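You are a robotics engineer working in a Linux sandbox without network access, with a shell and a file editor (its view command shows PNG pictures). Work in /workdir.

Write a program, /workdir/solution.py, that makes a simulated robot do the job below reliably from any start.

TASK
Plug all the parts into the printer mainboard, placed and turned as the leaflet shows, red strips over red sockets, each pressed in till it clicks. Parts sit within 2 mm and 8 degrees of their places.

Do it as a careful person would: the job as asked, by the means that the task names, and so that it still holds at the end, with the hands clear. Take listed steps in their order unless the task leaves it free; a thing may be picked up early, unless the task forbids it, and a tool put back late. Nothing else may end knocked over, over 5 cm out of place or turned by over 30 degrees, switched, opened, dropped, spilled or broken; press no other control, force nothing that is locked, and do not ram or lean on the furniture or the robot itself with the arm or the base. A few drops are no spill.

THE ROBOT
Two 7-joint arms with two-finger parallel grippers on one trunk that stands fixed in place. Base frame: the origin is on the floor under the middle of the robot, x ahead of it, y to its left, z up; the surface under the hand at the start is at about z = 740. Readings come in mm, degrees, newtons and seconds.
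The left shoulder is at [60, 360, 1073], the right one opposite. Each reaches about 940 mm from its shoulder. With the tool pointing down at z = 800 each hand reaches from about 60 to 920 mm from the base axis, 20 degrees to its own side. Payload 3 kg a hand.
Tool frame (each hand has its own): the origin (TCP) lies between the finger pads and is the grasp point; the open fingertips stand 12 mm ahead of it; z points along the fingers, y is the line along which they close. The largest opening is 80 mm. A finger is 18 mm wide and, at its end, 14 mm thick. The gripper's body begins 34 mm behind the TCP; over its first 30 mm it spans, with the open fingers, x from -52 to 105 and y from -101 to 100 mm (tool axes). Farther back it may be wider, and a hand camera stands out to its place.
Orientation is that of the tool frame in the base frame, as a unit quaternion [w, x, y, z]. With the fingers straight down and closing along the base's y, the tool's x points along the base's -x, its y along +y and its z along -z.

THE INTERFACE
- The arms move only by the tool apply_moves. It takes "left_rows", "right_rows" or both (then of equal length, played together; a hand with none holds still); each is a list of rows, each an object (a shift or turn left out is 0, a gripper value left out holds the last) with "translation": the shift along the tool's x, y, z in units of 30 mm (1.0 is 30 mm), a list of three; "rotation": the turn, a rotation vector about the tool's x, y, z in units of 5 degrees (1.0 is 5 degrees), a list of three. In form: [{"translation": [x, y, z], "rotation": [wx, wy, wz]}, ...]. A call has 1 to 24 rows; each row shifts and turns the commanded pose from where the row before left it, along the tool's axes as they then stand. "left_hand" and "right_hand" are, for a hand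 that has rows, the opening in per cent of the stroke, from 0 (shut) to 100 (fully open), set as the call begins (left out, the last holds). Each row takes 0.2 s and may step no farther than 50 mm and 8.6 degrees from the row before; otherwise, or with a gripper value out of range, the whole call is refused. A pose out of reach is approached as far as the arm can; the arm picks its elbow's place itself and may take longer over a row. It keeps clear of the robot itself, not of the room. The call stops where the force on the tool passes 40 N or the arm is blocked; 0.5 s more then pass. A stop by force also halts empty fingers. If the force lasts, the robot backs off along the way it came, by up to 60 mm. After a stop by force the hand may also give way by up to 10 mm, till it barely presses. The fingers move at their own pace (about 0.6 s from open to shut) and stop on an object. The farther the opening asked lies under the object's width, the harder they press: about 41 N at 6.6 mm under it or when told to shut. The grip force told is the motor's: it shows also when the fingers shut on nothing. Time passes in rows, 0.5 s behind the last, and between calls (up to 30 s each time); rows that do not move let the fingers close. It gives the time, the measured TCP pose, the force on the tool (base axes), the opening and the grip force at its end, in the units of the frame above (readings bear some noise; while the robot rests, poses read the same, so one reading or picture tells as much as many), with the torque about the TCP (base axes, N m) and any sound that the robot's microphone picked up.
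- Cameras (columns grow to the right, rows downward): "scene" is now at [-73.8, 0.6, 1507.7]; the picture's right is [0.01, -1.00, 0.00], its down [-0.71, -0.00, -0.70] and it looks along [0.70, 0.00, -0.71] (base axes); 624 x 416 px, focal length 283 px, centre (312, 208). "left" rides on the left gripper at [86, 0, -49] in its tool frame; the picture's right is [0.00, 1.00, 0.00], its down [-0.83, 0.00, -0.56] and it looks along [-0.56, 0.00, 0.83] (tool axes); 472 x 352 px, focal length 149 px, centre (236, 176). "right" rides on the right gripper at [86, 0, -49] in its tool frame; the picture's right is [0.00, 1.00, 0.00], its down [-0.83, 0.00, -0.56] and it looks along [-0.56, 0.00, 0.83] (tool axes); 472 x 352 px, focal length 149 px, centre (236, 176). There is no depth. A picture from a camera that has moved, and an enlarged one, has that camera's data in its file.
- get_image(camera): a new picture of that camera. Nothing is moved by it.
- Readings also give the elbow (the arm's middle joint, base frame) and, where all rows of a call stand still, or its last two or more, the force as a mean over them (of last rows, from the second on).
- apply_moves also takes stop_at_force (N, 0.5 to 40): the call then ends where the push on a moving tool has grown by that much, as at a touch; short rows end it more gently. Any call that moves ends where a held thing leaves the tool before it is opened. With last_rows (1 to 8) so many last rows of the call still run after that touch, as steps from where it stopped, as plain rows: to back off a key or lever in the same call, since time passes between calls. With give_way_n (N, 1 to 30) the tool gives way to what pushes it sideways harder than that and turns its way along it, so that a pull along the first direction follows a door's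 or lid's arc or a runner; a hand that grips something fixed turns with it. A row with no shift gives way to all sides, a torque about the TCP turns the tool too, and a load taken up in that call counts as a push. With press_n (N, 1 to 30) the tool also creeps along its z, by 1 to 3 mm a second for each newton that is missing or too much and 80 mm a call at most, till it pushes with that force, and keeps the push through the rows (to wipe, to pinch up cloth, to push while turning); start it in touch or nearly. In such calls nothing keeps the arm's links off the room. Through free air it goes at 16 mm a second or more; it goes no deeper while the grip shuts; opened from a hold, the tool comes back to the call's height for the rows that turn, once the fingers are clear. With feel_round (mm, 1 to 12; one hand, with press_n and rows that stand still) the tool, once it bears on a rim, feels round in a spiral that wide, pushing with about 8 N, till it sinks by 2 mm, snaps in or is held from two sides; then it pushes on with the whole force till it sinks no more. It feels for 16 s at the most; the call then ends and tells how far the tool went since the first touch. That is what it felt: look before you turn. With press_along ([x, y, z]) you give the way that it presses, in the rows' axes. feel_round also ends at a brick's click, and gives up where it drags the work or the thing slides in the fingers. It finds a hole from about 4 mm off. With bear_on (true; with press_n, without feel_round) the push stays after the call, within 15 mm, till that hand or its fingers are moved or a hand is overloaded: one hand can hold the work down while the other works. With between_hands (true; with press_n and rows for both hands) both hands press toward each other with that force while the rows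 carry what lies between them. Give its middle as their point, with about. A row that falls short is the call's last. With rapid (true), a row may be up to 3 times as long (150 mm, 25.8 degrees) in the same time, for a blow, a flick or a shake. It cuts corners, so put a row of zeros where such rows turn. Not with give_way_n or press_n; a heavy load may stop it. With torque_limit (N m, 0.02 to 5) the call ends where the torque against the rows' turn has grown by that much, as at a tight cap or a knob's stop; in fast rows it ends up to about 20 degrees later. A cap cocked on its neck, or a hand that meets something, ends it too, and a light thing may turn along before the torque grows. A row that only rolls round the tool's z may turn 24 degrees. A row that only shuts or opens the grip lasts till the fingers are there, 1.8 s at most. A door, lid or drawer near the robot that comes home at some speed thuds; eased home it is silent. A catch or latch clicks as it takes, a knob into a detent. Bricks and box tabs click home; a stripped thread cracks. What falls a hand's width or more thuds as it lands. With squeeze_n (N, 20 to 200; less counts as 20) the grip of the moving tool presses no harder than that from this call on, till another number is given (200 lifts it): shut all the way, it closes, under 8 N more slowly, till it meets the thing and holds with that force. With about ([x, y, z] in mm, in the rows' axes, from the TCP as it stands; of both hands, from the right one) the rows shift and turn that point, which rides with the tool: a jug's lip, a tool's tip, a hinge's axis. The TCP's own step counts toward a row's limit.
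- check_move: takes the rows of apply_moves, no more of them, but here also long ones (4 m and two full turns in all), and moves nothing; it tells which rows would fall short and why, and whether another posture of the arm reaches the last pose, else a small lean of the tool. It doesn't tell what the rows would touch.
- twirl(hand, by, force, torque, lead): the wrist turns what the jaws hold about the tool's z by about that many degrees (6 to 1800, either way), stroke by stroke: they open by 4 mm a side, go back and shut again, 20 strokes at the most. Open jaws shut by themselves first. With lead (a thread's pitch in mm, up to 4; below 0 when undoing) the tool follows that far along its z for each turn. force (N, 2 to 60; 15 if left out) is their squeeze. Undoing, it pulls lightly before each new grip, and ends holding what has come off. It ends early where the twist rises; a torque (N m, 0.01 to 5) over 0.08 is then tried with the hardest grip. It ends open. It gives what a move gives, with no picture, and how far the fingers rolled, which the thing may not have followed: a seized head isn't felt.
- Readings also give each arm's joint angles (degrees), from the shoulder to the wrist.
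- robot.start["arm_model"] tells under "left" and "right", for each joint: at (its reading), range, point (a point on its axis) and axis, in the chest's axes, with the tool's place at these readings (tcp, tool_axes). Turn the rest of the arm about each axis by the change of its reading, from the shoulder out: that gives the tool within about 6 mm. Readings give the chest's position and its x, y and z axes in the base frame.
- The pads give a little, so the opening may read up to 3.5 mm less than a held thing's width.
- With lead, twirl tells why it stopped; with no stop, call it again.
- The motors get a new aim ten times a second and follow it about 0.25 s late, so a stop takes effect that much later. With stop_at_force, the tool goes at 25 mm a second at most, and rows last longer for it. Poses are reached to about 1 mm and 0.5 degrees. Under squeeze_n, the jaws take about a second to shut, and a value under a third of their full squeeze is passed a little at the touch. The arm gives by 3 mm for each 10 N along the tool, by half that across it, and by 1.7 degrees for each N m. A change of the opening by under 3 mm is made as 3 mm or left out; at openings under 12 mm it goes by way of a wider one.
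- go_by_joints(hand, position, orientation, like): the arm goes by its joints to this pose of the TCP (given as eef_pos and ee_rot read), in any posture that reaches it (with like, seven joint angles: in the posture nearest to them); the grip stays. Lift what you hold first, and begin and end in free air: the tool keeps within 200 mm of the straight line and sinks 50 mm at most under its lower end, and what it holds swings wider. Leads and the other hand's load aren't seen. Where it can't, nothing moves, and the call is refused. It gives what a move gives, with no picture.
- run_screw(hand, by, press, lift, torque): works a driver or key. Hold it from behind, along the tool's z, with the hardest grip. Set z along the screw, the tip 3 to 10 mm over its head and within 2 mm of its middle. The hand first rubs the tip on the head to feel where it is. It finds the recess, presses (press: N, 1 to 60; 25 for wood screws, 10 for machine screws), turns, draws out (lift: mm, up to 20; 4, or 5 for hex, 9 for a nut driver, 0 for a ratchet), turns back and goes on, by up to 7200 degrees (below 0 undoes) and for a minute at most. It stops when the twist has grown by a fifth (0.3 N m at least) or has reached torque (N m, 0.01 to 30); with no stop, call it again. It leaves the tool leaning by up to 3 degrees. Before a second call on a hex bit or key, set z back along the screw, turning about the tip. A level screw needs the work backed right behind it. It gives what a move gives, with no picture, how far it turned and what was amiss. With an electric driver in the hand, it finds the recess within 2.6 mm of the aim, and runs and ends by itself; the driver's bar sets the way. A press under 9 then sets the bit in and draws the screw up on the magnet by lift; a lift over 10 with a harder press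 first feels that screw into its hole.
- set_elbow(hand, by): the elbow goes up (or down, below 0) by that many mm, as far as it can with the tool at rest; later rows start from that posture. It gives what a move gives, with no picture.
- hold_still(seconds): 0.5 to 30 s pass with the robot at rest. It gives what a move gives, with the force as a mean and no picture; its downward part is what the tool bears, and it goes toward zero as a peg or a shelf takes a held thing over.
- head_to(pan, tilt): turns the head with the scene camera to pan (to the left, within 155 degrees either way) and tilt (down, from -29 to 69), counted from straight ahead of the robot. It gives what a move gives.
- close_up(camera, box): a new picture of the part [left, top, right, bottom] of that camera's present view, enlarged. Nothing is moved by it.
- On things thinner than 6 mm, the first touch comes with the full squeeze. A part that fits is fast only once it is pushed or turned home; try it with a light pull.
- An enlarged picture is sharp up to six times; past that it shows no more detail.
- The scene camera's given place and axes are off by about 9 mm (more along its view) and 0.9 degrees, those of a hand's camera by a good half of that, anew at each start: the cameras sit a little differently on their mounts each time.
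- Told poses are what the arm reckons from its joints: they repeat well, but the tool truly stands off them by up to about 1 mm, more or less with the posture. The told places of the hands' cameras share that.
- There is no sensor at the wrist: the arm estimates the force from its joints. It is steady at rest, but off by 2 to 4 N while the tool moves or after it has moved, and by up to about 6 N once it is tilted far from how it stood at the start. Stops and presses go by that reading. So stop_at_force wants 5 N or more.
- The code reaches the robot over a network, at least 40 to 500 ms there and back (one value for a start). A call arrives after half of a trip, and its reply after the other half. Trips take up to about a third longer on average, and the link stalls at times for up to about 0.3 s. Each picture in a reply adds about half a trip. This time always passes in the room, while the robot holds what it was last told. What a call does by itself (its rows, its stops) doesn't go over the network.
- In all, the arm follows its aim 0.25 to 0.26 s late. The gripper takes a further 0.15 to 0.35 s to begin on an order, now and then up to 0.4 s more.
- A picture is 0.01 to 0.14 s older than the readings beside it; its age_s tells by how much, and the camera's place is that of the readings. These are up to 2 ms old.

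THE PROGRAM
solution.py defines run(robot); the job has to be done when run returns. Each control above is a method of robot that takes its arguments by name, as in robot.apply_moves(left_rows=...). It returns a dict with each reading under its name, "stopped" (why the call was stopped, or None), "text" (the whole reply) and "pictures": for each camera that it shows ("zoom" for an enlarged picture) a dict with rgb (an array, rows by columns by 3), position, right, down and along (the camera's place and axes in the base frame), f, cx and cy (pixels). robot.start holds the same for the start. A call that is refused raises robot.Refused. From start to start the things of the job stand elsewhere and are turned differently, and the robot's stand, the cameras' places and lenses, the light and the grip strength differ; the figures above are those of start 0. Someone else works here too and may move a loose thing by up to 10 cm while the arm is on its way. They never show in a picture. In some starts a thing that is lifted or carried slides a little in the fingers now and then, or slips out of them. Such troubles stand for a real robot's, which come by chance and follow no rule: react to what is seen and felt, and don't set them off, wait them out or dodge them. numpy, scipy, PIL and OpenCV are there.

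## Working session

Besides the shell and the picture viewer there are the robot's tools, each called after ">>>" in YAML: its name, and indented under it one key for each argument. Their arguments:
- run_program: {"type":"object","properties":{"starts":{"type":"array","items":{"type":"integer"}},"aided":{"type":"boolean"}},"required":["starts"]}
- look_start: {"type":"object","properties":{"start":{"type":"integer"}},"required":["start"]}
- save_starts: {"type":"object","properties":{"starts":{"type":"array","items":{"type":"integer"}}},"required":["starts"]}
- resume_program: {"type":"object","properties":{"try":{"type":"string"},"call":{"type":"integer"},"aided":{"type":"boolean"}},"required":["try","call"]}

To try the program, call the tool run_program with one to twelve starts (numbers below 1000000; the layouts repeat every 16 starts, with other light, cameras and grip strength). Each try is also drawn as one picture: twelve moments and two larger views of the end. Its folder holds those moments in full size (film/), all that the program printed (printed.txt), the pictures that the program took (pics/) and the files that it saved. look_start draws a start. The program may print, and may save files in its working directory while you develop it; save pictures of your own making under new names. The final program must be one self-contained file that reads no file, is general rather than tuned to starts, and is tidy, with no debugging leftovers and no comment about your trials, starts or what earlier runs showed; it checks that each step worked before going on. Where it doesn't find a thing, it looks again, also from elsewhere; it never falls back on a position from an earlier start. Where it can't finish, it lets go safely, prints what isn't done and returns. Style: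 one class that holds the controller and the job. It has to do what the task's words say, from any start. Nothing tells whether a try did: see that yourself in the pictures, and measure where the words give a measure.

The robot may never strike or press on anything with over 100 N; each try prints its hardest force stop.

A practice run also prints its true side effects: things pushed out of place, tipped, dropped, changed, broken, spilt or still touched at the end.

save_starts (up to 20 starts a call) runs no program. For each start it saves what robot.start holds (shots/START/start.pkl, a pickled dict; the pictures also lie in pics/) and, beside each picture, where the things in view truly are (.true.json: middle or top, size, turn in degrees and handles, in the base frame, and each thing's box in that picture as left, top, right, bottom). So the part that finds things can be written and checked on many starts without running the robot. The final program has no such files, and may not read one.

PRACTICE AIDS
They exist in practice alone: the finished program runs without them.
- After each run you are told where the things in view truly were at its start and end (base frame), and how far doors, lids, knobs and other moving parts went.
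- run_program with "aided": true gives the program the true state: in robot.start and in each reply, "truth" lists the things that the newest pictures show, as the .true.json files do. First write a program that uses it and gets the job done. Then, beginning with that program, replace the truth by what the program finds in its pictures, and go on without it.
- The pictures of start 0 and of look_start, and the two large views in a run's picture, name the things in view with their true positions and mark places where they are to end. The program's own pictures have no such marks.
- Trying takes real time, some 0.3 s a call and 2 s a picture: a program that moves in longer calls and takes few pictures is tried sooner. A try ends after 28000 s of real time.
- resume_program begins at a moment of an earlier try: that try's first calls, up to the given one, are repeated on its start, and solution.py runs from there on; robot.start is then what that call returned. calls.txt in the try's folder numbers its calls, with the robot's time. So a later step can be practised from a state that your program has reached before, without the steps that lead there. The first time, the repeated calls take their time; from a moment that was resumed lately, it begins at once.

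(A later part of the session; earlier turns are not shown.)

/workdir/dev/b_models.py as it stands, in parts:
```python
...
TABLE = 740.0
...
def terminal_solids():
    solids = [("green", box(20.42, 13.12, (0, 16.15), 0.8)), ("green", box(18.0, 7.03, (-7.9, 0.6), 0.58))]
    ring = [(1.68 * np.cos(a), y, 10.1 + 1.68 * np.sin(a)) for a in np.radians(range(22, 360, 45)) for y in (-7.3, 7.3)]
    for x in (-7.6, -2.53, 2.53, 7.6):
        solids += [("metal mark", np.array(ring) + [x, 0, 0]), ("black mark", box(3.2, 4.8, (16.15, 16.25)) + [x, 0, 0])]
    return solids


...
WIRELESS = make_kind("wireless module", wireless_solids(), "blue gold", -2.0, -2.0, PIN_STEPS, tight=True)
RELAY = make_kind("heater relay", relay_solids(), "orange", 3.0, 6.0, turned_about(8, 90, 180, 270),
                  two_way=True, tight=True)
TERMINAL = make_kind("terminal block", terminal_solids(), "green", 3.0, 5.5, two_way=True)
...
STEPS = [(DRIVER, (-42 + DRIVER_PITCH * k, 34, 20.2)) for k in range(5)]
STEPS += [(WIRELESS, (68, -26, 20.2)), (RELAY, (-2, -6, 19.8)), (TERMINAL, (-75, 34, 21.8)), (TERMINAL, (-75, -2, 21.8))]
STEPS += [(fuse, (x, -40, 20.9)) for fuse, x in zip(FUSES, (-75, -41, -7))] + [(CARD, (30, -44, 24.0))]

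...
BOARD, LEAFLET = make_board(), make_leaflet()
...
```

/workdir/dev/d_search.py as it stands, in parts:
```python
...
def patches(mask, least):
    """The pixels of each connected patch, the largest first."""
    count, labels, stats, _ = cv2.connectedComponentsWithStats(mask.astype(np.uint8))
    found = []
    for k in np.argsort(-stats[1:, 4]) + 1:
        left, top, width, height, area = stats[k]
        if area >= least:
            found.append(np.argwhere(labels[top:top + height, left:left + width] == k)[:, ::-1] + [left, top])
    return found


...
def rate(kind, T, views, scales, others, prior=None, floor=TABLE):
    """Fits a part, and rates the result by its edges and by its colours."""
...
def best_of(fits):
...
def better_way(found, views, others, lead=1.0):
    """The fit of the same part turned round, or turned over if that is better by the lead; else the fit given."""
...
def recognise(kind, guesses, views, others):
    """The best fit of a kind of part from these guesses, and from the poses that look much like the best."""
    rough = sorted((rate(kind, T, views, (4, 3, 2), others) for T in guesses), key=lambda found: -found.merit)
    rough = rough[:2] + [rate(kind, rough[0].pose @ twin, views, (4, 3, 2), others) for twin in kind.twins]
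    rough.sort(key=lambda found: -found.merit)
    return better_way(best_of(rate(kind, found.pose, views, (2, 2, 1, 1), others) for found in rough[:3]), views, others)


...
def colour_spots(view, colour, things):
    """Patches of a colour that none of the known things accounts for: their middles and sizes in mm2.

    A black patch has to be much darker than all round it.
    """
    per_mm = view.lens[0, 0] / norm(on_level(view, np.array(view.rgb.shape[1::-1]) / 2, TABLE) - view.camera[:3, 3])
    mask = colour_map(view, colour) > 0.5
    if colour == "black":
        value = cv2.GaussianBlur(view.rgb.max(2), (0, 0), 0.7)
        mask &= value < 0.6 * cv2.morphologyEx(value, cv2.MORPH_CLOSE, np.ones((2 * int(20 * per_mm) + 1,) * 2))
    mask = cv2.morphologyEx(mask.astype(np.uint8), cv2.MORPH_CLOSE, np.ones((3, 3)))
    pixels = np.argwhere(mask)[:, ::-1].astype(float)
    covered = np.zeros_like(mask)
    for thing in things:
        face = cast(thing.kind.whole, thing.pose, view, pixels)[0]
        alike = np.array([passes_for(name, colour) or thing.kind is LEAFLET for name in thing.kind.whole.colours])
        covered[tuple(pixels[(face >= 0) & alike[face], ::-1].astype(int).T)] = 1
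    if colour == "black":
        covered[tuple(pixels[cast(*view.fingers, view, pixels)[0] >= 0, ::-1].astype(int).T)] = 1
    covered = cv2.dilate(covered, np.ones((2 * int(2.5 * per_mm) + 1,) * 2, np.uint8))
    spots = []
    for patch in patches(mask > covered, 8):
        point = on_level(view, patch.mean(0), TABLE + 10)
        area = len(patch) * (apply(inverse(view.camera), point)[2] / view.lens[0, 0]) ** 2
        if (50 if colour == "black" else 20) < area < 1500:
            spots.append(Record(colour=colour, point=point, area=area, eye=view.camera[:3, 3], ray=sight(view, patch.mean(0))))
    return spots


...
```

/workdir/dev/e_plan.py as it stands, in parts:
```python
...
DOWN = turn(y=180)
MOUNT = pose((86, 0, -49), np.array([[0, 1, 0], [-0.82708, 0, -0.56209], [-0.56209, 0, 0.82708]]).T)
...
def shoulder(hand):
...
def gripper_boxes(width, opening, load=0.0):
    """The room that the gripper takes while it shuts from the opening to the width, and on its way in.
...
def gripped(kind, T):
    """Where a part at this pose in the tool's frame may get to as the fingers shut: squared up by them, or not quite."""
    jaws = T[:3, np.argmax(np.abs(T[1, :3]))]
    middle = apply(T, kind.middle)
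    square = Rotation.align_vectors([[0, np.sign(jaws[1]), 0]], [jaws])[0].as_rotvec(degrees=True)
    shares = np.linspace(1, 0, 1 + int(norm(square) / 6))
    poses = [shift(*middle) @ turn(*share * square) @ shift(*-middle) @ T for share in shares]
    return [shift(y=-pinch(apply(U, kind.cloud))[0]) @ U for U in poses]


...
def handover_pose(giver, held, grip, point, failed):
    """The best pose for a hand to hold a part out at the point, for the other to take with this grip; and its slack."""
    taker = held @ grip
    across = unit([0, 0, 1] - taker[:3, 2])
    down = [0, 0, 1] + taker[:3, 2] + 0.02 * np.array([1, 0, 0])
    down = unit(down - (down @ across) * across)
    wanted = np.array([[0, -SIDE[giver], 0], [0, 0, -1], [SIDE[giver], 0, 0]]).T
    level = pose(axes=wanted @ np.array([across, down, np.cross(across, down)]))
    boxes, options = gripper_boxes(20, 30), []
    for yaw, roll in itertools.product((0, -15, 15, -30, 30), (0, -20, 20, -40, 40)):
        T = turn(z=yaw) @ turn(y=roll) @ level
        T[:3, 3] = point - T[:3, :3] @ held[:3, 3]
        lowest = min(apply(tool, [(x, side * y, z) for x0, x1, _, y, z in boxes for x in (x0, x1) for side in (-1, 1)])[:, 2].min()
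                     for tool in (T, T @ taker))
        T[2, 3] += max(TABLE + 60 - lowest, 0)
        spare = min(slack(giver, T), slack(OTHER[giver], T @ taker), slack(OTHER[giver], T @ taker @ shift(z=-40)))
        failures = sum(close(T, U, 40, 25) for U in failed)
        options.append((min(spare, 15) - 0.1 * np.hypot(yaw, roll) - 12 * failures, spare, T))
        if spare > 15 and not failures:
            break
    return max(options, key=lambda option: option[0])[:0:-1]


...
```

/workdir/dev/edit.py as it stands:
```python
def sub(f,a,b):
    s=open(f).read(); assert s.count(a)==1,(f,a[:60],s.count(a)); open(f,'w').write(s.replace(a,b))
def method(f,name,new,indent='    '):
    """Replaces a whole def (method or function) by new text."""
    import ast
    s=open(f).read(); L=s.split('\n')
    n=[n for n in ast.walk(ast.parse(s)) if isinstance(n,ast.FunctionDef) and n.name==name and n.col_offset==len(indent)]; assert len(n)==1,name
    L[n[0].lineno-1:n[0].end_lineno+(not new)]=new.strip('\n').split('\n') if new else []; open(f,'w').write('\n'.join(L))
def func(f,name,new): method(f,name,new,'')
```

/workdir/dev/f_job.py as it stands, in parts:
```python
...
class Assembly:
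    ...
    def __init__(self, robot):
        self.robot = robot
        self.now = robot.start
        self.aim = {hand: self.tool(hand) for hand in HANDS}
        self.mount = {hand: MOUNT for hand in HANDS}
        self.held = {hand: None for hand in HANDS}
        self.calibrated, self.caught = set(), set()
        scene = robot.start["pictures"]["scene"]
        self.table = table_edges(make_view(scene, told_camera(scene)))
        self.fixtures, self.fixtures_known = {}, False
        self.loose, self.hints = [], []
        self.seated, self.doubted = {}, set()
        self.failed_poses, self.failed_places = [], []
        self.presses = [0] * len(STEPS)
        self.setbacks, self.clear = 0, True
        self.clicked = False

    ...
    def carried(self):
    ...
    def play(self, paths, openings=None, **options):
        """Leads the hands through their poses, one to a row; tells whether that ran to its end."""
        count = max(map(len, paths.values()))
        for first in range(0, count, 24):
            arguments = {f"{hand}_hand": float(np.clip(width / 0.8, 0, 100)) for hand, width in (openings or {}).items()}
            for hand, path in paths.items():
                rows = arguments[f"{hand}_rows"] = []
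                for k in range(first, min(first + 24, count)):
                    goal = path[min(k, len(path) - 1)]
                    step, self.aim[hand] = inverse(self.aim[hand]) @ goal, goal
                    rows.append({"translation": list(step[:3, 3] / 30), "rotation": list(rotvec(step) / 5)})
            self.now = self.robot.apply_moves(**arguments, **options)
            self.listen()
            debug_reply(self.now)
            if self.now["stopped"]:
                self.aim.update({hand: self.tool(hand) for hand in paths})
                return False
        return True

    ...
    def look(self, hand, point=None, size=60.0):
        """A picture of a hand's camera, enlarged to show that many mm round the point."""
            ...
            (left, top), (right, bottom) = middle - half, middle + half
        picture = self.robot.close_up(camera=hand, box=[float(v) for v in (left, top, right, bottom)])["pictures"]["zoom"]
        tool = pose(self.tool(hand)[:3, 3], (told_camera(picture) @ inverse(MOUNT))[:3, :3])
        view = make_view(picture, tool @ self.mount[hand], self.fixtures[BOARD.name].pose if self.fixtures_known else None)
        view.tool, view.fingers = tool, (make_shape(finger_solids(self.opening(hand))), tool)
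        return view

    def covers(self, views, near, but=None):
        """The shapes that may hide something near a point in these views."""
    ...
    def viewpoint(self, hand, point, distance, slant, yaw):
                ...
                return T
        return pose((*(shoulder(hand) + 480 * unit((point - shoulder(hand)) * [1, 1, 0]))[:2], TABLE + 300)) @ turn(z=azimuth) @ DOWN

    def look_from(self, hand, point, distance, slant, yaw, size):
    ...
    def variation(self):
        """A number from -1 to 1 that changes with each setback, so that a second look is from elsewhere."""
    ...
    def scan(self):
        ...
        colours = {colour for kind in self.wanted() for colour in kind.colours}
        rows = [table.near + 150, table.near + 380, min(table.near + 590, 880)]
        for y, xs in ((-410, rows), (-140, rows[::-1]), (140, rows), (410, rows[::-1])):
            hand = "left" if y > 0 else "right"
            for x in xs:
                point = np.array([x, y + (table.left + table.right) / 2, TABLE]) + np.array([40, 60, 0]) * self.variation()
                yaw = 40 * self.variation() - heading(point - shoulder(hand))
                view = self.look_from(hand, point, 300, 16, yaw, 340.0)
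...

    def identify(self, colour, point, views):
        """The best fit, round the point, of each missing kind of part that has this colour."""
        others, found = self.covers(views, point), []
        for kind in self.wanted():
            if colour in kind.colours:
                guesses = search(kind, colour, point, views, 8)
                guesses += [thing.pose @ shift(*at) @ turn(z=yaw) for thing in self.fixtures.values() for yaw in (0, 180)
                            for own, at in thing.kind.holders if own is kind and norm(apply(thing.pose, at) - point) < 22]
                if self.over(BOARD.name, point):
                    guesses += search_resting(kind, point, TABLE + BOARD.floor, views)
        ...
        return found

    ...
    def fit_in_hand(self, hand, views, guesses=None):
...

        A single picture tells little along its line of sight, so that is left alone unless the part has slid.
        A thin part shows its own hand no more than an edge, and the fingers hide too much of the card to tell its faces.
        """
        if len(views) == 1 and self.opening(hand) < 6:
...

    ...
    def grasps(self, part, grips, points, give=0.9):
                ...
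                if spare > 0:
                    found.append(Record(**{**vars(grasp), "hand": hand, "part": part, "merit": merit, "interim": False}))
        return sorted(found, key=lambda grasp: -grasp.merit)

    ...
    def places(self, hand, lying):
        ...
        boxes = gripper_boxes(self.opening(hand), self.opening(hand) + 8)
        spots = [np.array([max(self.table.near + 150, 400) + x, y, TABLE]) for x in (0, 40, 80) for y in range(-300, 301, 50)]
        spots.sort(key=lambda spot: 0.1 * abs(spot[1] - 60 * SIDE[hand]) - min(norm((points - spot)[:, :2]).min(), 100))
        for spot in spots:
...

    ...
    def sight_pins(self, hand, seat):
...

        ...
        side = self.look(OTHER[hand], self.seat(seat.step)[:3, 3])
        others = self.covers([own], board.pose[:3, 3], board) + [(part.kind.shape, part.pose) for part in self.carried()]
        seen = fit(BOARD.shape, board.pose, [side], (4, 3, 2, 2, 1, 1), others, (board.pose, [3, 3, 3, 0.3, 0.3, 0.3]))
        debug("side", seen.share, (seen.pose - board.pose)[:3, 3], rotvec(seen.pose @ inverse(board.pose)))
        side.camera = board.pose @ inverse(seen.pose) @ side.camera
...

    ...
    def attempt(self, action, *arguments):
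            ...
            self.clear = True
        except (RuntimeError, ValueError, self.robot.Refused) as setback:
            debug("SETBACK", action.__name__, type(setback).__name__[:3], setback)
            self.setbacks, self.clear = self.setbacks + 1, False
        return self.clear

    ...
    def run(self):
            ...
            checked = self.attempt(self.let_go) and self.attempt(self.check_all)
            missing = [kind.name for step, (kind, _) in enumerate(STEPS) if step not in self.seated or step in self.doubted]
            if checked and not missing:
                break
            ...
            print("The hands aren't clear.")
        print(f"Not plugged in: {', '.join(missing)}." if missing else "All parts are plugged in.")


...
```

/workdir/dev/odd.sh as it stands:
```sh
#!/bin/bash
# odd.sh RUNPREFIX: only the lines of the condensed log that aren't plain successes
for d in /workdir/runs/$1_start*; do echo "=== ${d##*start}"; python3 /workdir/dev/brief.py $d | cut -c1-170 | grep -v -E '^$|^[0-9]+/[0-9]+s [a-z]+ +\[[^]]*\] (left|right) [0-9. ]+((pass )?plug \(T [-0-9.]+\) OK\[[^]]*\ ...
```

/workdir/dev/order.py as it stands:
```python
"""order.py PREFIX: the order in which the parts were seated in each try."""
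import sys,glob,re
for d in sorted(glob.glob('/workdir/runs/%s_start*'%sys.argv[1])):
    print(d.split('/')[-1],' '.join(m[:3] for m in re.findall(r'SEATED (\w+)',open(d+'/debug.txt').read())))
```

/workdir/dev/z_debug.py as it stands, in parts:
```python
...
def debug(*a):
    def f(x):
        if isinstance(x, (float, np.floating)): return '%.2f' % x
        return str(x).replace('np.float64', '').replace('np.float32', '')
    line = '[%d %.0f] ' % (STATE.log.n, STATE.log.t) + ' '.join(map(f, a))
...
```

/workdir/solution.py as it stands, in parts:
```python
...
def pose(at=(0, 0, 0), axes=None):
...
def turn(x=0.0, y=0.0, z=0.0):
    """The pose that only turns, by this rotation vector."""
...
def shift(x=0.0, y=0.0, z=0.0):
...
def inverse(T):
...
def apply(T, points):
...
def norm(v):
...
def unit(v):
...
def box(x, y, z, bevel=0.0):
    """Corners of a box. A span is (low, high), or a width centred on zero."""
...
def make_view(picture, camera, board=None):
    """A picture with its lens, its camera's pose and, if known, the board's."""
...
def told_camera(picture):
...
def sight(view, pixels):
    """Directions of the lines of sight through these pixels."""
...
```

```bash
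cd /workdir/dev && PYTHONPATH=.:$PYTHONPATH python3 - <<'EOF'
from edit import *
sub('b_models.py','''        solids += [("metal mark", np.array(ring) + [x, 0, 0]), ("black mark", box(3.2, 4.8, (16.15, 16.25)) + [x, 0, 0])]
''','''        solids += [("metal mark", np.array(ring) + [x, 0, 0]),
                   ("black mark", box(3.2, 4.8, (16.15, 16.25)) + [x, 0, 0])]
''')
sub('b_models.py','''STEPS += [(WIRELESS, (68, -26, 20.2)), (RELAY, (-2, -6, 19.8)), (TERMINAL, (-75, 34, 21.8)), (TERMINAL, (-75, -2, 21.8))]
''','''STEPS += [(WIRELESS, (68, -26, 20.2)), (RELAY, (-2, -6, 19.8))] + [(TERMINAL, (-75, y, 21.8)) for y in (34, -2)]
''')
sub('d_search.py','''    return better_way(best_of(rate(kind, found.pose, views, (2, 2, 1, 1), others) for found in rough[:3]), views, others)
''','''    best = best_of(rate(kind, found.pose, views, (2, 2, 1, 1), others) for found in rough[:3])
    return better_way(best, views, others)
''')
sub('d_search.py','''            spots.append(Record(colour=colour, point=point, area=area, eye=view.camera[:3, 3], ray=sight(view, patch.mean(0))))
''','''            spots.append(Record(colour=colour, point=point, area=area, eye=view.camera[:3, 3],
                                ray=sight(view, patch.mean(0))))
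''')
sub('d_search.py','''    count, labels, stats, _ = cv2''','''    _, labels, stats, _ = cv2''')
sub('e_plan.py','''    """Where a part at this pose in the tool's frame may get to as the fingers shut: squared up by them, or not quite."""
''','''    """Where a part at this pose in the tool's frame may get to as the fingers shut: squared up, or not quite."""
''')
sub('e_plan.py','''    boxes, options = gripper_boxes(20, 30), []
''','''    corners = [(x, side * y, z) for x0, x1, _, y, z in gripper_boxes(20, 30) for x in (x0, x1) for side in (-1, 1)]
    options = []
''')
sub('e_plan.py','''        lowest = min(apply(tool, [(x, side * y, z) for x0, x1, _, y, z in boxes for x in (x0, x1) for side in (-1, 1)])[:, 2].min()
                     for tool in (T, T @ taker))
''','''        lowest = min(apply(tool, corners)[:, 2].min() for tool in (T, T @ taker))
''')
sub('f_job.py','''        count = max(map(len, paths.values()))
        for first in range(0, count, 24):
            arguments = {f"{hand}_hand": float(np.clip(width / 0.8, 0, 100)) for hand, width in (openings or {}).items()}
''','''        count, openings = max(map(len, paths.values())), openings or {}
        for first in range(0, count, 24):
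            arguments = {f"{hand}_hand": float(np.clip(width / 0.8, 0, 100)) for hand, width in openings.items()}
''')
sub('f_job.py','''        picture = self.robot.close_up(camera=hand, box=[float(v) for v in (left, top, right, bottom)])["pictures"]["zoom"]
        tool = pose(self.tool(hand)[:3, 3], (told_camera(picture) @ inverse(MOUNT))[:3, :3])
        view = make_view(picture, tool @ self.mount[hand], self.fixtures[BOARD.name].pose if self.fixtures_known else None)
''','''        reply = self.robot.close_up(camera=hand, box=[float(v) for v in (left, top, right, bottom)])
        picture = reply["pictures"]["zoom"]
        tool = pose(self.tool(hand)[:3, 3], (told_camera(picture) @ inverse(MOUNT))[:3, :3])
        board = self.fixtures[BOARD.name].pose if self.fixtures_known else None
        view = make_view(picture, tool @ self.mount[hand], board)
''')
sub('f_job.py','''        return pose((*(shoulder(hand) + 480 * unit((point - shoulder(hand)) * [1, 1, 0]))[:2], TABLE + 300)) @ turn(z=azimuth) @ DOWN
''','''        return shift(*shoulder(hand)[:2], TABLE + 300) @ turn(z=azimuth) @ shift(x=480) @ DOWN
''')
sub('f_job.py','''        rows = [table.near + 150, table.near + 380, min(table.near + 590, 880)]
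''','''        rows = [table.near + 150, table.near + 380, min(table.near + 590, 880)]
        aside = np.array([0, (table.left + table.right) / 2, 0]) + np.array([40, 60, 0]) * self.variation()
''')
sub('f_job.py','''                point = np.array([x, y + (table.left + table.right) / 2, TABLE]) + np.array([40, 60, 0]) * self.variation()
''','''                point = np.array([x, y, TABLE]) + aside
''')
sub('f_job.py','''        others, found = self.covers(views, point), []
''','''        others, found = self.covers(views, point), []
        holders = [(own, thing.pose @ shift(*at)) for thing in self.fixtures.values() for own, at in thing.kind.holders]
''')
sub('f_job.py','''                guesses += [thing.pose @ shift(*at) @ turn(z=yaw) for thing in self.fixtures.values() for yaw in (0, 180)
                            for own, at in thing.kind.holders if own is kind and norm(apply(thing.pose, at) - point) < 22]
''','''                guesses += [T @ turn(z=yaw) for own, T in holders if own is kind and norm(T[:3, 3] - point) < 22
                            for yaw in (0, 180)]
''')
sub('f_job.py','''        A thin part shows its own hand no more than an edge, and the fingers hide too much of the card to tell its faces.
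''','''        A thin part shows its own hand no more than an edge; the fingers hide too much of the card to tell its faces.
''')
sub('f_job.py','''                    found.append(Record(**{**vars(grasp), "hand": hand, "part": part, "merit": merit, "interim": False}))
''','''                    found.append(Record(**{**vars(grasp), "merit": merit}, hand=hand, part=part, interim=False))
''')
sub('f_job.py','''        spots = [np.array([max(self.table.near + 150, 400) + x, y, TABLE]) for x in (0, 40, 80) for y in range(-300, 301, 50)]
''','''        first = max(self.table.near + 150, 400)
        spots = [np.array([first + x, y, TABLE]) for x in (0, 40, 80) for y in range(-300, 301, 50)]
''')
sub('f_job.py','''        others = self.covers([own], board.pose[:3, 3], board) + [(part.kind.shape, part.pose) for part in self.carried()]
''','''        others = self.covers([own], board.pose[:3, 3], board)
        others += [(part.kind.shape, part.pose) for part in self.carried()]
''')
sub('f_job.py','''            missing = [kind.name for step, (kind, _) in enumerate(STEPS) if step not in self.seated or step in self.doubted]
''','''            done = set(self.seated) - self.doubted
            missing = [kind.name for step, (kind, _) in enumerate(STEPS) if step not in done]
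''')
sub('f_job.py','''        except (RuntimeError, ValueError, self.robot.Refused) as setback:
            debug("SETBACK", action.__name__, type(setback).__name__[:3], setback)
            self.setbacks, self.clear = self.setbacks + 1, False
''','''        except (RuntimeError, ValueError, self.robot.Refused) as setback:
            debug("SETBACK", action.__name__, type(setback).__name__[:3], setback)
            self.setbacks, self.trouble, self.clear = self.setbacks + 1, str(setback), False
''')
sub('f_job.py','''        self.setbacks, self.clear = 0, True
''','''        self.setbacks, self.trouble, self.clear = 0, "none", True
''')
sub('f_job.py','''        print(f"Not plugged in: {', '.join(missing)}." if missing else "All parts are plugged in.")
''','''        if missing:
            print(f"Not plugged in: {', '.join(missing)}. The last setback: {self.trouble}.")
        else:
            print("All parts are plugged in." if checked else "All parts were plugged in, but the last check failed.")
''')
EOF
cd .. && python3 dev/build.py final && awk 'length>120{print FNR": "$0}' solution.py; grep -n "#" solution.py | cut -c1-170; python3 dev/build.py
```

```text
2024 lines
14:# ---------------------------------------------------------------- poses
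77:# ---------------------------------------------------------------- shapes
133:# ---------------------------------------------------------------- the things of the job
134:# A part's origin is where it rests on its socket, with the pins toward -z. In the board,
135:# all axes agree: x runs to the right of the leaflet's view from above, y to its top.
229:# The leaflet's steps in their order: which kind of part goes where on the board.
316:# ---------------------------------------------------------------- fitting shapes to pictures
502:# ---------------------------------------------------------------- finding shapes by their colours
504:# Ranges of hue, saturation and value, and how much a match counts.
827:# ---------------------------------------------------------------- the arms, and ways to take hold
835:CEILING = TABLE + 48  # nothing but the leaflet stands higher, wherever it may have been moved to
1095:# ---------------------------------------------------------------- the robot and its job
1098:EMPTY = 0.6  # shut fingers that read less than this hold nothing
1125:    # ------------------------------------------------------------ what is known
1184:    # ------------------------------------------------------------ moving
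1316:    # ------------------------------------------------------------ looking
1579:    # ------------------------------------------------------------ planning
1709:    # ------------------------------------------------------------ handling
1917:    # ------------------------------------------------------------ the job
2109 lines
```

>>> run_program:
  starts: [115,116,117,118,119,120,121,122]

```text
start 115: the program ran to its end; ended at 1792 s after 1072 calls; force stops 0; side effects: none; picture: runs/026_start115/film.png
truly, at the start (base frame, mm): printer mainboard middle [614.0, 61.0, 752.0], turned -88.0 degrees; stepper driver middle [718.0, -49.0, 747.0], turned 25.0 degrees; stepper driver middle [663.0, -190.0, 757.0], turned 90.0 degrees; stepper driver middle [805.0, -173.0, 747.0], turned 116.0 degrees; stepper driver middle [480.0, -145.0, 747.0], turned -45.0 degrees; stepper driver middle [587.0, -190.0, 757.0], turned -90.0 degrees; wireless module middle [751.0, -285.0, 747.0], turned -5.0 degrees; heater relay middle [724.0, 397.0, 748.0], turned 173.0 degrees; memory card middle [576.0, 219.0, 760.0], turned -92.0 degrees; terminal block middle [471.0, 242.0, 746.0], turned 115.0 degrees; terminal block middle [429.0, 298.0, 746.0], turned -154.0 degrees; blade fuse middle [456.0, -73.0, 742.0], turned 122.0 degrees; blade fuse middle [621.0, 311.0, 756.0], turned -92.0 degrees; blade fuse middle [817.0, 311.0, 742.0], turned -91.0 degrees; fuse tray middle [618.0, 280.0, 748.0], turned -92.0 degrees; driver tray middle [625.0, -190.0, 746.0], turned -90.0 degrees
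truly, at the end (base frame, mm): printer mainboard middle [612.0, 62.0, 752.0], turned -88.0 degrees; stepper driver middle [648.0, 18.0, 766.0], turned -88.0 degrees; stepper driver middle [646.0, 76.0, 766.0], turned -88.0 degrees; stepper driver middle [649.0, -11.0, 766.0], turned -88.0 degrees; stepper driver middle [647.0, 47.0, 766.0], turned -88.0 degrees; stepper driver middle [645.0, 105.0, 766.0], turned -88.0 degrees; wireless module middle [589.0, -7.0, 761.0], turned -88.0 degrees; heater relay middle [606.0, 64.0, 765.0], turned 92.0 degrees; memory card middle [569.0, 30.0, 768.0], turned -88.0 degrees; terminal block middle [644.0, 138.0, 766.0], turned 91.0 degrees; terminal block middle [608.0, 137.0, 766.0], turned -88.0 degrees; blade fuse middle [570.0, 135.0, 764.0], turned 92.0 degrees; blade fuse middle [571.0, 101.0, 764.0], turned -88.0 degrees; blade fuse middle [572.0, 68.0, 764.0], turned 92.0 degrees; fuse tray middle [618.0, 279.0, 748.0], turned -92.0 degrees; driver tray middle [625.0, -190.0, 746.0], turned -90.0 degrees
All parts are plugged in.

start 116: the program ran to its end; ended at 1584 s after 1112 calls; force stops 0; side effects: none; picture: runs/026_start116/film.png
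truly, at the start (base frame, mm): printer mainboard middle [629.0, 40.0, 752.0], turned -100.0 degrees; stepper driver middle [665.0, -106.0, 752.0], turned -113.0 degrees; stepper driver middle [713.0, -190.0, 757.0], turned 90.0 degrees; stepper driver middle [844.0, -265.0, 747.0], turned -128.0 degrees; stepper driver middle [677.0, -336.0, 747.0], turned -105.0 degrees; stepper driver middle [637.0, -190.0, 757.0], turned -90.0 degrees; wireless module middle [579.0, -280.0, 747.0], turned -175.0 degrees; heater relay middle [778.0, 43.0, 748.0], turned -58.0 degrees; memory card middle [635.0, 228.0, 760.0], turned -90.0 degrees; terminal block middle [504.0, 270.0, 746.0], turned -66.0 degrees; terminal block middle [860.0, 312.0, 746.0], turned 77.0 degrees; blade fuse middle [677.0, 321.0, 756.0], turned -90.0 degrees; blade fuse middle [489.0, 175.0, 742.0], turned 148.0 degrees; driver tray middle [675.0, -190.0, 746.0], turned -90.0 degrees; fuse tray middle [675.0, 290.0, 748.0], turned -90.0 degrees
truly, at the end (base frame, mm): printer mainboard middle [629.0, 41.0, 752.0], turned -100.0 degrees; stepper driver middle [654.0, -9.0, 766.0], turned -100.0 degrees; stepper driver middle [665.0, 48.0, 766.0], turned -100.0 degrees; stepper driver middle [649.0, -38.0, 766.0], turned -100.0 degrees; stepper driver middle [660.0, 19.0, 766.0], turned -100.0 degrees; stepper driver middle [670.0, 77.0, 766.0], turned -101.0 degrees; wireless module middle [591.0, -21.0, 761.0], turned -100.0 degrees; heater relay middle [623.0, 44.0, 766.0], turned 80.0 degrees; memory card middle [580.0, 20.0, 769.0], turned -100.0 degrees; terminal block middle [676.0, 109.0, 766.0], turned 80.0 degrees; terminal block middle [640.0, 115.0, 766.0], turned -100.0 degrees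; blade fuse middle [591.0, 55.0, 764.0], turned 80.0 degrees; fuse tray middle [675.0, 290.0, 748.0], turned -90.0 degrees; driver tray middle [676.0, -190.0, 746.0], turned -90.0 degrees
All parts are plugged in.

start 117: the program ran to its end; ended at 1461 s after 1069 calls; force stops 0; side effects: none; picture: runs/026_start117/film.png
truly, at the start (base frame, mm): printer mainboard middle [716.0, 17.0, 752.0], turned -99.0 degrees; stepper driver middle [834.0, 3.0, 747.0], turned 111.0 degrees; stepper driver middle [813.0, -240.0, 757.0], turned 90.0 degrees; stepper driver middle [787.0, -374.0, 747.0], turned -65.0 degrees; stepper driver middle [725.0, -122.0, 747.0], turned 70.0 degrees; stepper driver middle [737.0, -240.0, 757.0], turned -90.0 degrees; wireless module middle [803.0, -280.0, 751.0], turned -4.0 degrees; heater relay middle [863.0, 229.0, 752.0], turned -2.0 degrees; memory card middle [735.0, 178.0, 760.0], turned -90.0 degrees; terminal block middle [643.0, 156.0, 746.0], turned 89.0 degrees; terminal block middle [907.0, 368.0, 746.0], turned -95.0 degrees; blade fuse middle [772.0, 182.0, 746.0], turned -94.0 degrees; fuse tray middle [775.0, 240.0, 748.0], turned -90.0 degrees; driver tray middle [775.0, -240.0, 746.0], turned -90.0 degrees
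truly, at the end (base frame, mm): printer mainboard middle [716.0, 18.0, 752.0], turned -98.0 degrees; stepper driver middle [739.0, -60.0, 766.0], turned -98.0 degrees; stepper driver middle [748.0, -3.0, 766.0], turned -98.0 degrees; stepper driver middle [756.0, 54.0, 766.0], turned -98.0 degrees; stepper driver middle [752.0, 26.0, 766.0], turned -98.0 degrees; stepper driver middle [743.0, -32.0, 766.0], turned -98.0 degrees; wireless module middle [681.0, -46.0, 761.0], turned -98.0 degrees; heater relay middle [711.0, 21.0, 765.0], turned 82.0 degrees; memory card middle [669.0, -6.0, 768.0], turned -99.0 degrees; terminal block middle [761.0, 87.0, 766.0], turned 82.0 degrees; terminal block middle [725.0, 92.0, 766.0], turned -98.0 degrees; blade fuse middle [687.0, 98.0, 764.0], turned -98.0 degrees; fuse tray middle [775.0, 240.0, 748.0], turned -90.0 degrees; driver tray middle [775.0, -240.0, 746.0], turned -89.0 degrees
All parts are plugged in.

start 118: the program ran to its end; ended at 1397 s after 1053 calls; force stops 0; side effects: none; picture: runs/026_start118/film.png
truly, at the start (base frame, mm): printer mainboard middle [632.0, 38.0, 752.0], turned -89.0 degrees; stepper driver middle [811.0, -313.0, 747.0], turned -88.0 degrees; stepper driver middle [713.0, -190.0, 757.0], turned 90.0 degrees; stepper driver middle [485.0, -197.0, 747.0], turned 173.0 degrees; stepper driver middle [683.0, -267.0, 751.0], turned 24.0 degrees; stepper driver middle [637.0, -190.0, 757.0], turned -90.0 degrees; wireless module middle [432.0, 35.0, 747.0], turned -176.0 degrees; heater relay middle [661.0, 164.0, 748.0], turned -5.0 degrees; memory card middle [635.0, 228.0, 760.0], turned -90.0 degrees; terminal block middle [913.0, 317.0, 746.0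], turned -119.0 degrees; terminal block middle [734.0, 477.0, 746.0], turned -13.0 degrees; blade fuse middle [484.0, 233.0, 742.0], turned -91.0 degrees; blade fuse middle [466.0, 161.0, 742.0], turned 77.0 degrees; driver tray middle [675.0, -190.0, 746.0], turned -90.0 degrees; fuse tray middle [675.0, 290.0, 748.0], turned -90.0 degrees; leaflet middle [927.0, 15.0, 873.0], turned -91.0 degrees
truly, at the end (base frame, mm): printer mainboard middle [632.0, 37.0, 752.0], turned -88.0 degrees; stepper driver middle [666.0, 22.0, 766.0], turned -88.0 degrees; stepper driver middle [665.0, 51.0, 766.0], turned -88.0 degrees; stepper driver middle [667.0, -7.0, 766.0], turned -89.0 degrees; stepper driver middle [668.0, -36.0, 766.0], turned -88.0 degrees; stepper driver middle [665.0, 80.0, 766.0], turned -89.0 degrees; wireless module middle [608.0, -31.0, 762.0], turned -88.0 degrees; heater relay middle [626.0, 39.0, 765.0], turned 91.0 degrees; memory card middle [589.0, 6.0, 768.0], turned -89.0 degrees; terminal block middle [628.0, 112.0, 766.0], turned 92.0 degrees; terminal block middle [664.0, 113.0, 766.0], turned 92.0 degrees; blade fuse middle [590.0, 112.0, 764.0], turned -88.0 degrees; blade fuse middle [592.0, 44.0, 764.0], turned -88.0 degrees; fuse tray middle [675.0, 290.0, 748.0], turned -90.0 degrees; driver tray middle [674.0, -190.0, 746.0], turned -90.0 degrees
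All parts are plugged in.

start 119: the program ran to its end; ended at 1607 s after 1139 calls; force stops 1, the hardest at 57 N; side effects: none; picture: runs/026_start119/film.png
truly, at the start (base frame, mm): printer mainboard middle [601.0, 28.0, 752.0], turned -86.0 degrees; stepper driver middle [600.0, -105.0, 751.0], turned 8.0 degrees; stepper driver middle [663.0, -190.0, 757.0], turned 90.0 degrees; stepper driver middle [732.0, -11.0, 747.0], turned 95.0 degrees; stepper driver middle [479.0, -15.0, 747.0], turned -30.0 degrees; stepper driver middle [587.0, -190.0, 757.0], turned -90.0 degrees; wireless module middle [482.0, -178.0, 747.0], turned 130.0 degrees; heater relay middle [748.0, 273.0, 748.0], turned 118.0 degrees; memory card middle [585.0, 228.0, 760.0], turned -90.0 degrees; terminal block middle [616.0, 366.0, 750.0], turned -109.0 degrees; terminal block middle [685.0, 322.0, 750.0], turned -56.0 degrees; blade fuse middle [729.0, 142.0, 742.0], turned -105.0 degrees; blade fuse middle [627.0, 321.0, 756.0], turned -90.0 degrees; blade fuse middle [688.0, 188.0, 750.0], turned -36.0 degrees; driver tray middle [625.0, -190.0, 746.0], turned -90.0 degrees; fuse tray middle [625.0, 290.0, 748.0], turned -90.0 degrees
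truly, at the end (base frame, mm): printer mainboard middle [601.0, 28.0, 752.0], turned -86.0 degrees; stepper driver middle [636.0, 14.0, 766.0], turned -86.0 degrees; stepper driver middle [638.0, -15.0, 766.0], turned -86.0 degrees; stepper driver middle [641.0, -44.0, 766.0], turned -86.0 degrees; stepper driver middle [634.0, 43.0, 766.0], turned -86.0 degrees; stepper driver middle [632.0, 72.0, 766.0], turned -86.0 degrees; wireless module middle [580.0, -42.0, 762.0], turned -85.0 degrees; heater relay middle [595.0, 29.0, 765.0], turned -86.0 degrees; memory card middle [560.0, -5.0, 769.0], turned -86.0 degrees; terminal block middle [630.0, 105.0, 766.0], turned -86.0 degrees; terminal block middle [594.0, 102.0, 766.0], turned -86.0 degrees; blade fuse middle [556.0, 100.0, 764.0], turned -85.0 degrees; blade fuse middle [558.0, 65.0, 764.0], turned -86.0 degrees; fuse tray middle [620.0, 297.0, 748.0], turned -90.0 degrees; driver tray middle [623.0, -190.0, 746.0], turned -90.0 degrees
All parts are plugged in.

start 120: the program ran to its end; ended at 1760 s after 1263 calls; force stops 0; side effects: none; picture: runs/026_start120/film.png
truly, at the start (base frame, mm): printer mainboard middle [642.0, -3.0, 752.0], turned -91.0 degrees; stepper driver middle [526.0, -344.0, 747.0], turned 151.0 degrees; stepper driver middle [713.0, -240.0, 757.0], turned 90.0 degrees; stepper driver middle [812.0, -314.0, 747.0], turned -119.0 degrees; stepper driver middle [611.0, -281.0, 752.0], turned -43.0 degrees; stepper driver middle [637.0, -240.0, 757.0], turned -90.0 degrees; wireless module middle [668.0, -414.0, 747.0], turned 56.0 degrees; heater relay middle [742.0, 300.0, 753.0], turned 161.0 degrees; memory card middle [635.0, 178.0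, 760.0], turned -90.0 degrees; terminal block middle [574.0, 392.0, 746.0], turned 43.0 degrees; terminal block middle [827.0, 337.0, 746.0], turned -134.0 degrees; blade fuse middle [565.0, 283.0, 742.0], turned -90.0 degrees; blade fuse middle [677.0, 271.0, 756.0], turned -90.0 degrees; blade fuse middle [750.0, 53.0, 742.0], turned -56.0 degrees; fuse tray middle [675.0, 240.0, 748.0], turned -90.0 degrees; driver tray middle [675.0, -240.0, 746.0], turned -90.0 degrees
truly, at the end (base frame, mm): printer mainboard middle [642.0, -4.0, 752.0], turned -91.0 degrees; stepper driver middle [676.0, -78.0, 766.0], turned -90.0 degrees; stepper driver middle [676.0, -20.0, 766.0], turned -91.0 degrees; stepper driver middle [676.0, -49.0, 766.0], turned -91.0 degrees; stepper driver middle [677.0, 38.0, 766.0], turned -91.0 degrees; wireless module middle [616.0, -72.0, 761.0], turned -90.0 degrees; heater relay middle [637.0, -2.0, 765.0], turned -90.0 degrees; memory card middle [598.0, -34.0, 769.0], turned -91.0 degrees; terminal block middle [677.0, 71.0, 766.0], turned 89.0 degrees; terminal block middle [641.0, 71.0, 766.0], turned -91.0 degrees; blade fuse middle [603.0, 72.0, 764.0], turned -90.0 degrees; blade fuse middle [603.0, 37.0, 764.0], turned -91.0 degrees; blade fuse middle [602.0, 4.0, 764.0], turned -90.0 degrees; driver tray middle [675.0, -240.0, 746.0], turned -90.0 degrees; fuse tray middle [677.0, 241.0, 748.0], turned -90.0 degrees
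All parts are plugged in.

start 121: the program ran to its end; ended at 1645 s after 1085 calls; force stops 0; side effects: none; picture: runs/026_start121/film.png
truly, at the start (base frame, mm): printer mainboard middle [596.0, -11.0, 752.0], turned -81.0 degrees; stepper driver middle [704.0, -398.0, 747.0], turned 163.0 degrees; stepper driver middle [662.0, -242.0, 757.0], turned 88.0 degrees; stepper driver middle [708.0, -56.0, 747.0], turned 128.0 degrees; stepper driver middle [424.0, 44.0, 747.0], turned -131.0 degrees; stepper driver middle [586.0, -240.0, 757.0], turned -92.0 degrees; wireless module middle [873.0, -264.0, 747.0], turned -83.0 degrees; heater relay middle [674.0, 275.0, 752.0], turned 63.0 degrees; memory card middle [585.0, 178.0, 760.0], turned -90.0 degrees; terminal block middle [411.0, 184.0, 746.0], turned -147.0 degrees; terminal block middle [777.0, 253.0, 746.0], turned 124.0 degrees; blade fuse middle [533.0, 391.0, 742.0], turned 144.0 degrees; blade fuse middle [627.0, 271.0, 756.0], turned -90.0 degrees; blade fuse middle [736.0, 144.0, 742.0], turned 33.0 degrees; driver tray middle [624.0, -241.0, 746.0], turned -92.0 degrees; fuse tray middle [625.0, 240.0, 748.0], turned -90.0 degrees
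truly, at the end (base frame, mm): printer mainboard middle [596.0, -10.0, 752.0], turned -81.0 degrees; stepper driver middle [632.0, -20.0, 766.0], turned -81.0 degrees; stepper driver middle [628.0, 8.0, 766.0], turned -81.0 degrees; stepper driver middle [641.0, -78.0, 766.0], turned -82.0 degrees; stepper driver middle [637.0, -49.0, 766.0], turned -81.0 degrees; stepper driver middle [623.0, 37.0, 766.0], turned -81.0 degrees; wireless module middle [581.0, -81.0, 761.0], turned -81.0 degrees; heater relay middle [590.0, -9.0, 765.0], turned 99.0 degrees; memory card middle [558.0, -46.0, 768.0], turned -81.0 degrees; terminal block middle [618.0, 70.0, 766.0], turned -82.0 degrees; terminal block middle [583.0, 64.0, 766.0], turned 99.0 degrees; blade fuse middle [545.0, 58.0, 764.0], turned -81.0 degrees; blade fuse middle [551.0, 24.0, 764.0], turned -82.0 degrees; blade fuse middle [556.0, -9.0, 764.0], turned -82.0 degrees; driver tray middle [624.0, -241.0, 746.0], turned -92.0 degrees; fuse tray middle [625.0, 240.0, 748.0], turned -90.0 degrees
All parts are plugged in.

start 122: the program ran to its end; ended at 1451 s after 1107 calls; force stops 0; side effects: none; picture: runs/026_start122/film.png
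truly, at the start (base frame, mm): printer mainboard middle [698.0, 42.0, 752.0], turned -94.0 degrees; stepper driver middle [583.0, -66.0, 747.0], turned -121.0 degrees; stepper driver middle [763.0, -190.0, 757.0], turned 90.0 degrees; stepper driver middle [727.0, -246.0, 751.0], turned -69.0 degrees; stepper driver middle [824.0, 118.0, 747.0], turned 170.0 degrees; stepper driver middle [687.0, -190.0, 757.0], turned -90.0 degrees; wireless module middle [804.0, -42.0, 747.0], turned -109.0 degrees; heater relay middle [778.0, 261.0, 752.0], turned -100.0 degrees; memory card middle [685.0, 228.0, 760.0], turned -90.0 degrees; terminal block middle [727.0, 463.0, 746.0], turned 4.0 degrees; terminal block middle [716.0, 362.0, 750.0], turned -83.0 degrees; blade fuse middle [530.0, 416.0, 742.0], turned 151.0 degrees; blade fuse middle [727.0, 321.0, 756.0], turned -90.0 degrees; blade fuse middle [618.0, 411.0, 742.0], turned -143.0 degrees; driver tray middle [725.0, -190.0, 746.0], turned -90.0 degrees; fuse tray middle [725.0, 290.0, 748.0], turned -90.0 degrees
truly, at the end (base frame, mm): printer mainboard middle [699.0, 41.0, 752.0], turned -94.0 degrees; stepper driver middle [728.0, -35.0, 766.0], turned -94.0 degrees; stepper driver middle [730.0, -6.0, 766.0], turned -94.0 degrees; stepper driver middle [736.0, 80.0, 766.0], turned -94.0 degrees; stepper driver middle [734.0, 52.0, 766.0], turned -94.0 degrees; stepper driver middle [732.0, 23.0, 766.0], turned -94.0 degrees; wireless module middle [668.0, -25.0, 761.0], turned -94.0 degrees; heater relay middle [693.0, 43.0, 765.0], turned 87.0 degrees; memory card middle [653.0, 14.0, 769.0], turned -95.0 degrees; terminal block middle [702.0, 116.0, 766.0], turned 86.0 degrees; terminal block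 middle [738.0, 113.0, 766.0], turned 86.0 degrees; blade fuse middle [664.0, 119.0, 764.0], turned -94.0 degrees; blade fuse middle [662.0, 84.0, 764.0], turned -95.0 degrees; blade fuse middle [660.0, 51.0, 764.0], turned -93.0 degrees; fuse tray middle [725.0, 289.0, 748.0], turned -90.0 degrees; driver tray middle [727.0, -189.0, 746.0], turned -90.0 degrees
All parts are plugged in.
```

```bash
cd /workdir && mkdir -p backup/026 && cp dev/*.py solution.py backup/026/; bash dev/odd.sh 026 | sed 's/np.float64//g' | cut -c1-190 | head -70; python3 dev/order.py 026 | cut -c1-200; python3 dev/ends.py 026
```

```text
=== 115
264/441s stepp [718 -49 747] right 11.40 
 278 !! advance Run a move was stopped: stopped in row 9 (right hand): the held thing left the too 
830/1392s blue [620 310 755] left 16.00 1 plug (T 0.05) OK[] sweep 
=== 116
200/292s stepp [ 677 -335 747] right 10.81 pass 
 219 !! advance Run the stepper driver has left the right hand 
550/826s heate [444 50 747] left 11.07 2 pass plug 
 580 !! advance Run a move was stopped: stopped in row 8 (right hand): the held thing left the too 
=== 117
490/676s heate [867 229 749] left 4 28.09 
 505 !! advance Run the heater relay is held another way round than it seemed pass plug (T -0.17) OK[] 
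812/1128s blue [776 271 755] left 16.00 1 plug (T 0.23) OK[] sweep 
=== 118
329/440s stepp [ 682 -267 751] right 10.42 pass plug 
 362 !! advance Run a move was stopped: stopped in row 11 (left hand): the held thing left the too 
744/1015s yello [483 232 742] left 8.35 26 pass 
 760 !! advance Run a move was stopped: stopped in row 7 (left hand): the held thing left the tool 
=== 119
151/230s stepp [ 662 -189 757] right 15.44 plug 
 165 !! advance Run a move was stopped: stopped in row 20 (right hand): the held thing left the to 
1035/1487s memor [585 228 759] left 16.00 1 plug (F 5.52) OFFSET 40N (T -0.40) OK[]
=== 120
146/210s stepp [ 711 -239 756] right 16.00 plug 
 163 !! advance Run a move was stopped: stopped in row 20 (right hand): the held thing left the to 
 542 !! advance Run a move was stopped: stopped in row 11 (right hand): the held thing left the to 
826/1192s termi [425 54. 746] left 11.43 2 pass 
 841 !! advance Run a move was stopped: stopped in row 10 (left hand): the held thing left the too 
=== 121
 21 !! advance Run the fuse tray isn't found 
417/638s wirel [ 873 -263 746] right 1.51 5 plug put 
752/1154s yello [533 391 742] left 8.39 26 
 766 !! advance Run the fingers missed the yellow fuse 
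=== 122
272/361s stepp [ 727 -245 751] right 10.25 pass plug 
 330 !! advance Run an arm can't reach its goal plug (T 0.11) OK[] 
026_start115 ste ste ste ste ste wir hea ter ter yel blu red mem
026_start116 ste ste ste ste ste wir hea ter ter yel blu red mem
026_start117 ste ste ste ste ste wir hea ter ter yel blu red mem
026_start118 ste ste ste ste ste wir hea ter ter yel blu red mem
026_start119 ste ste ste ste ste wir hea ter ter yel blu red mem
026_start120 ste ste ste ste ste wir hea ter ter yel blu red mem
026_start121 ste ste ste ste ste wir hea ter ter yel blu red mem
026_start122 ste ste ste ste ste wir hea ter ter yel blu red mem
```

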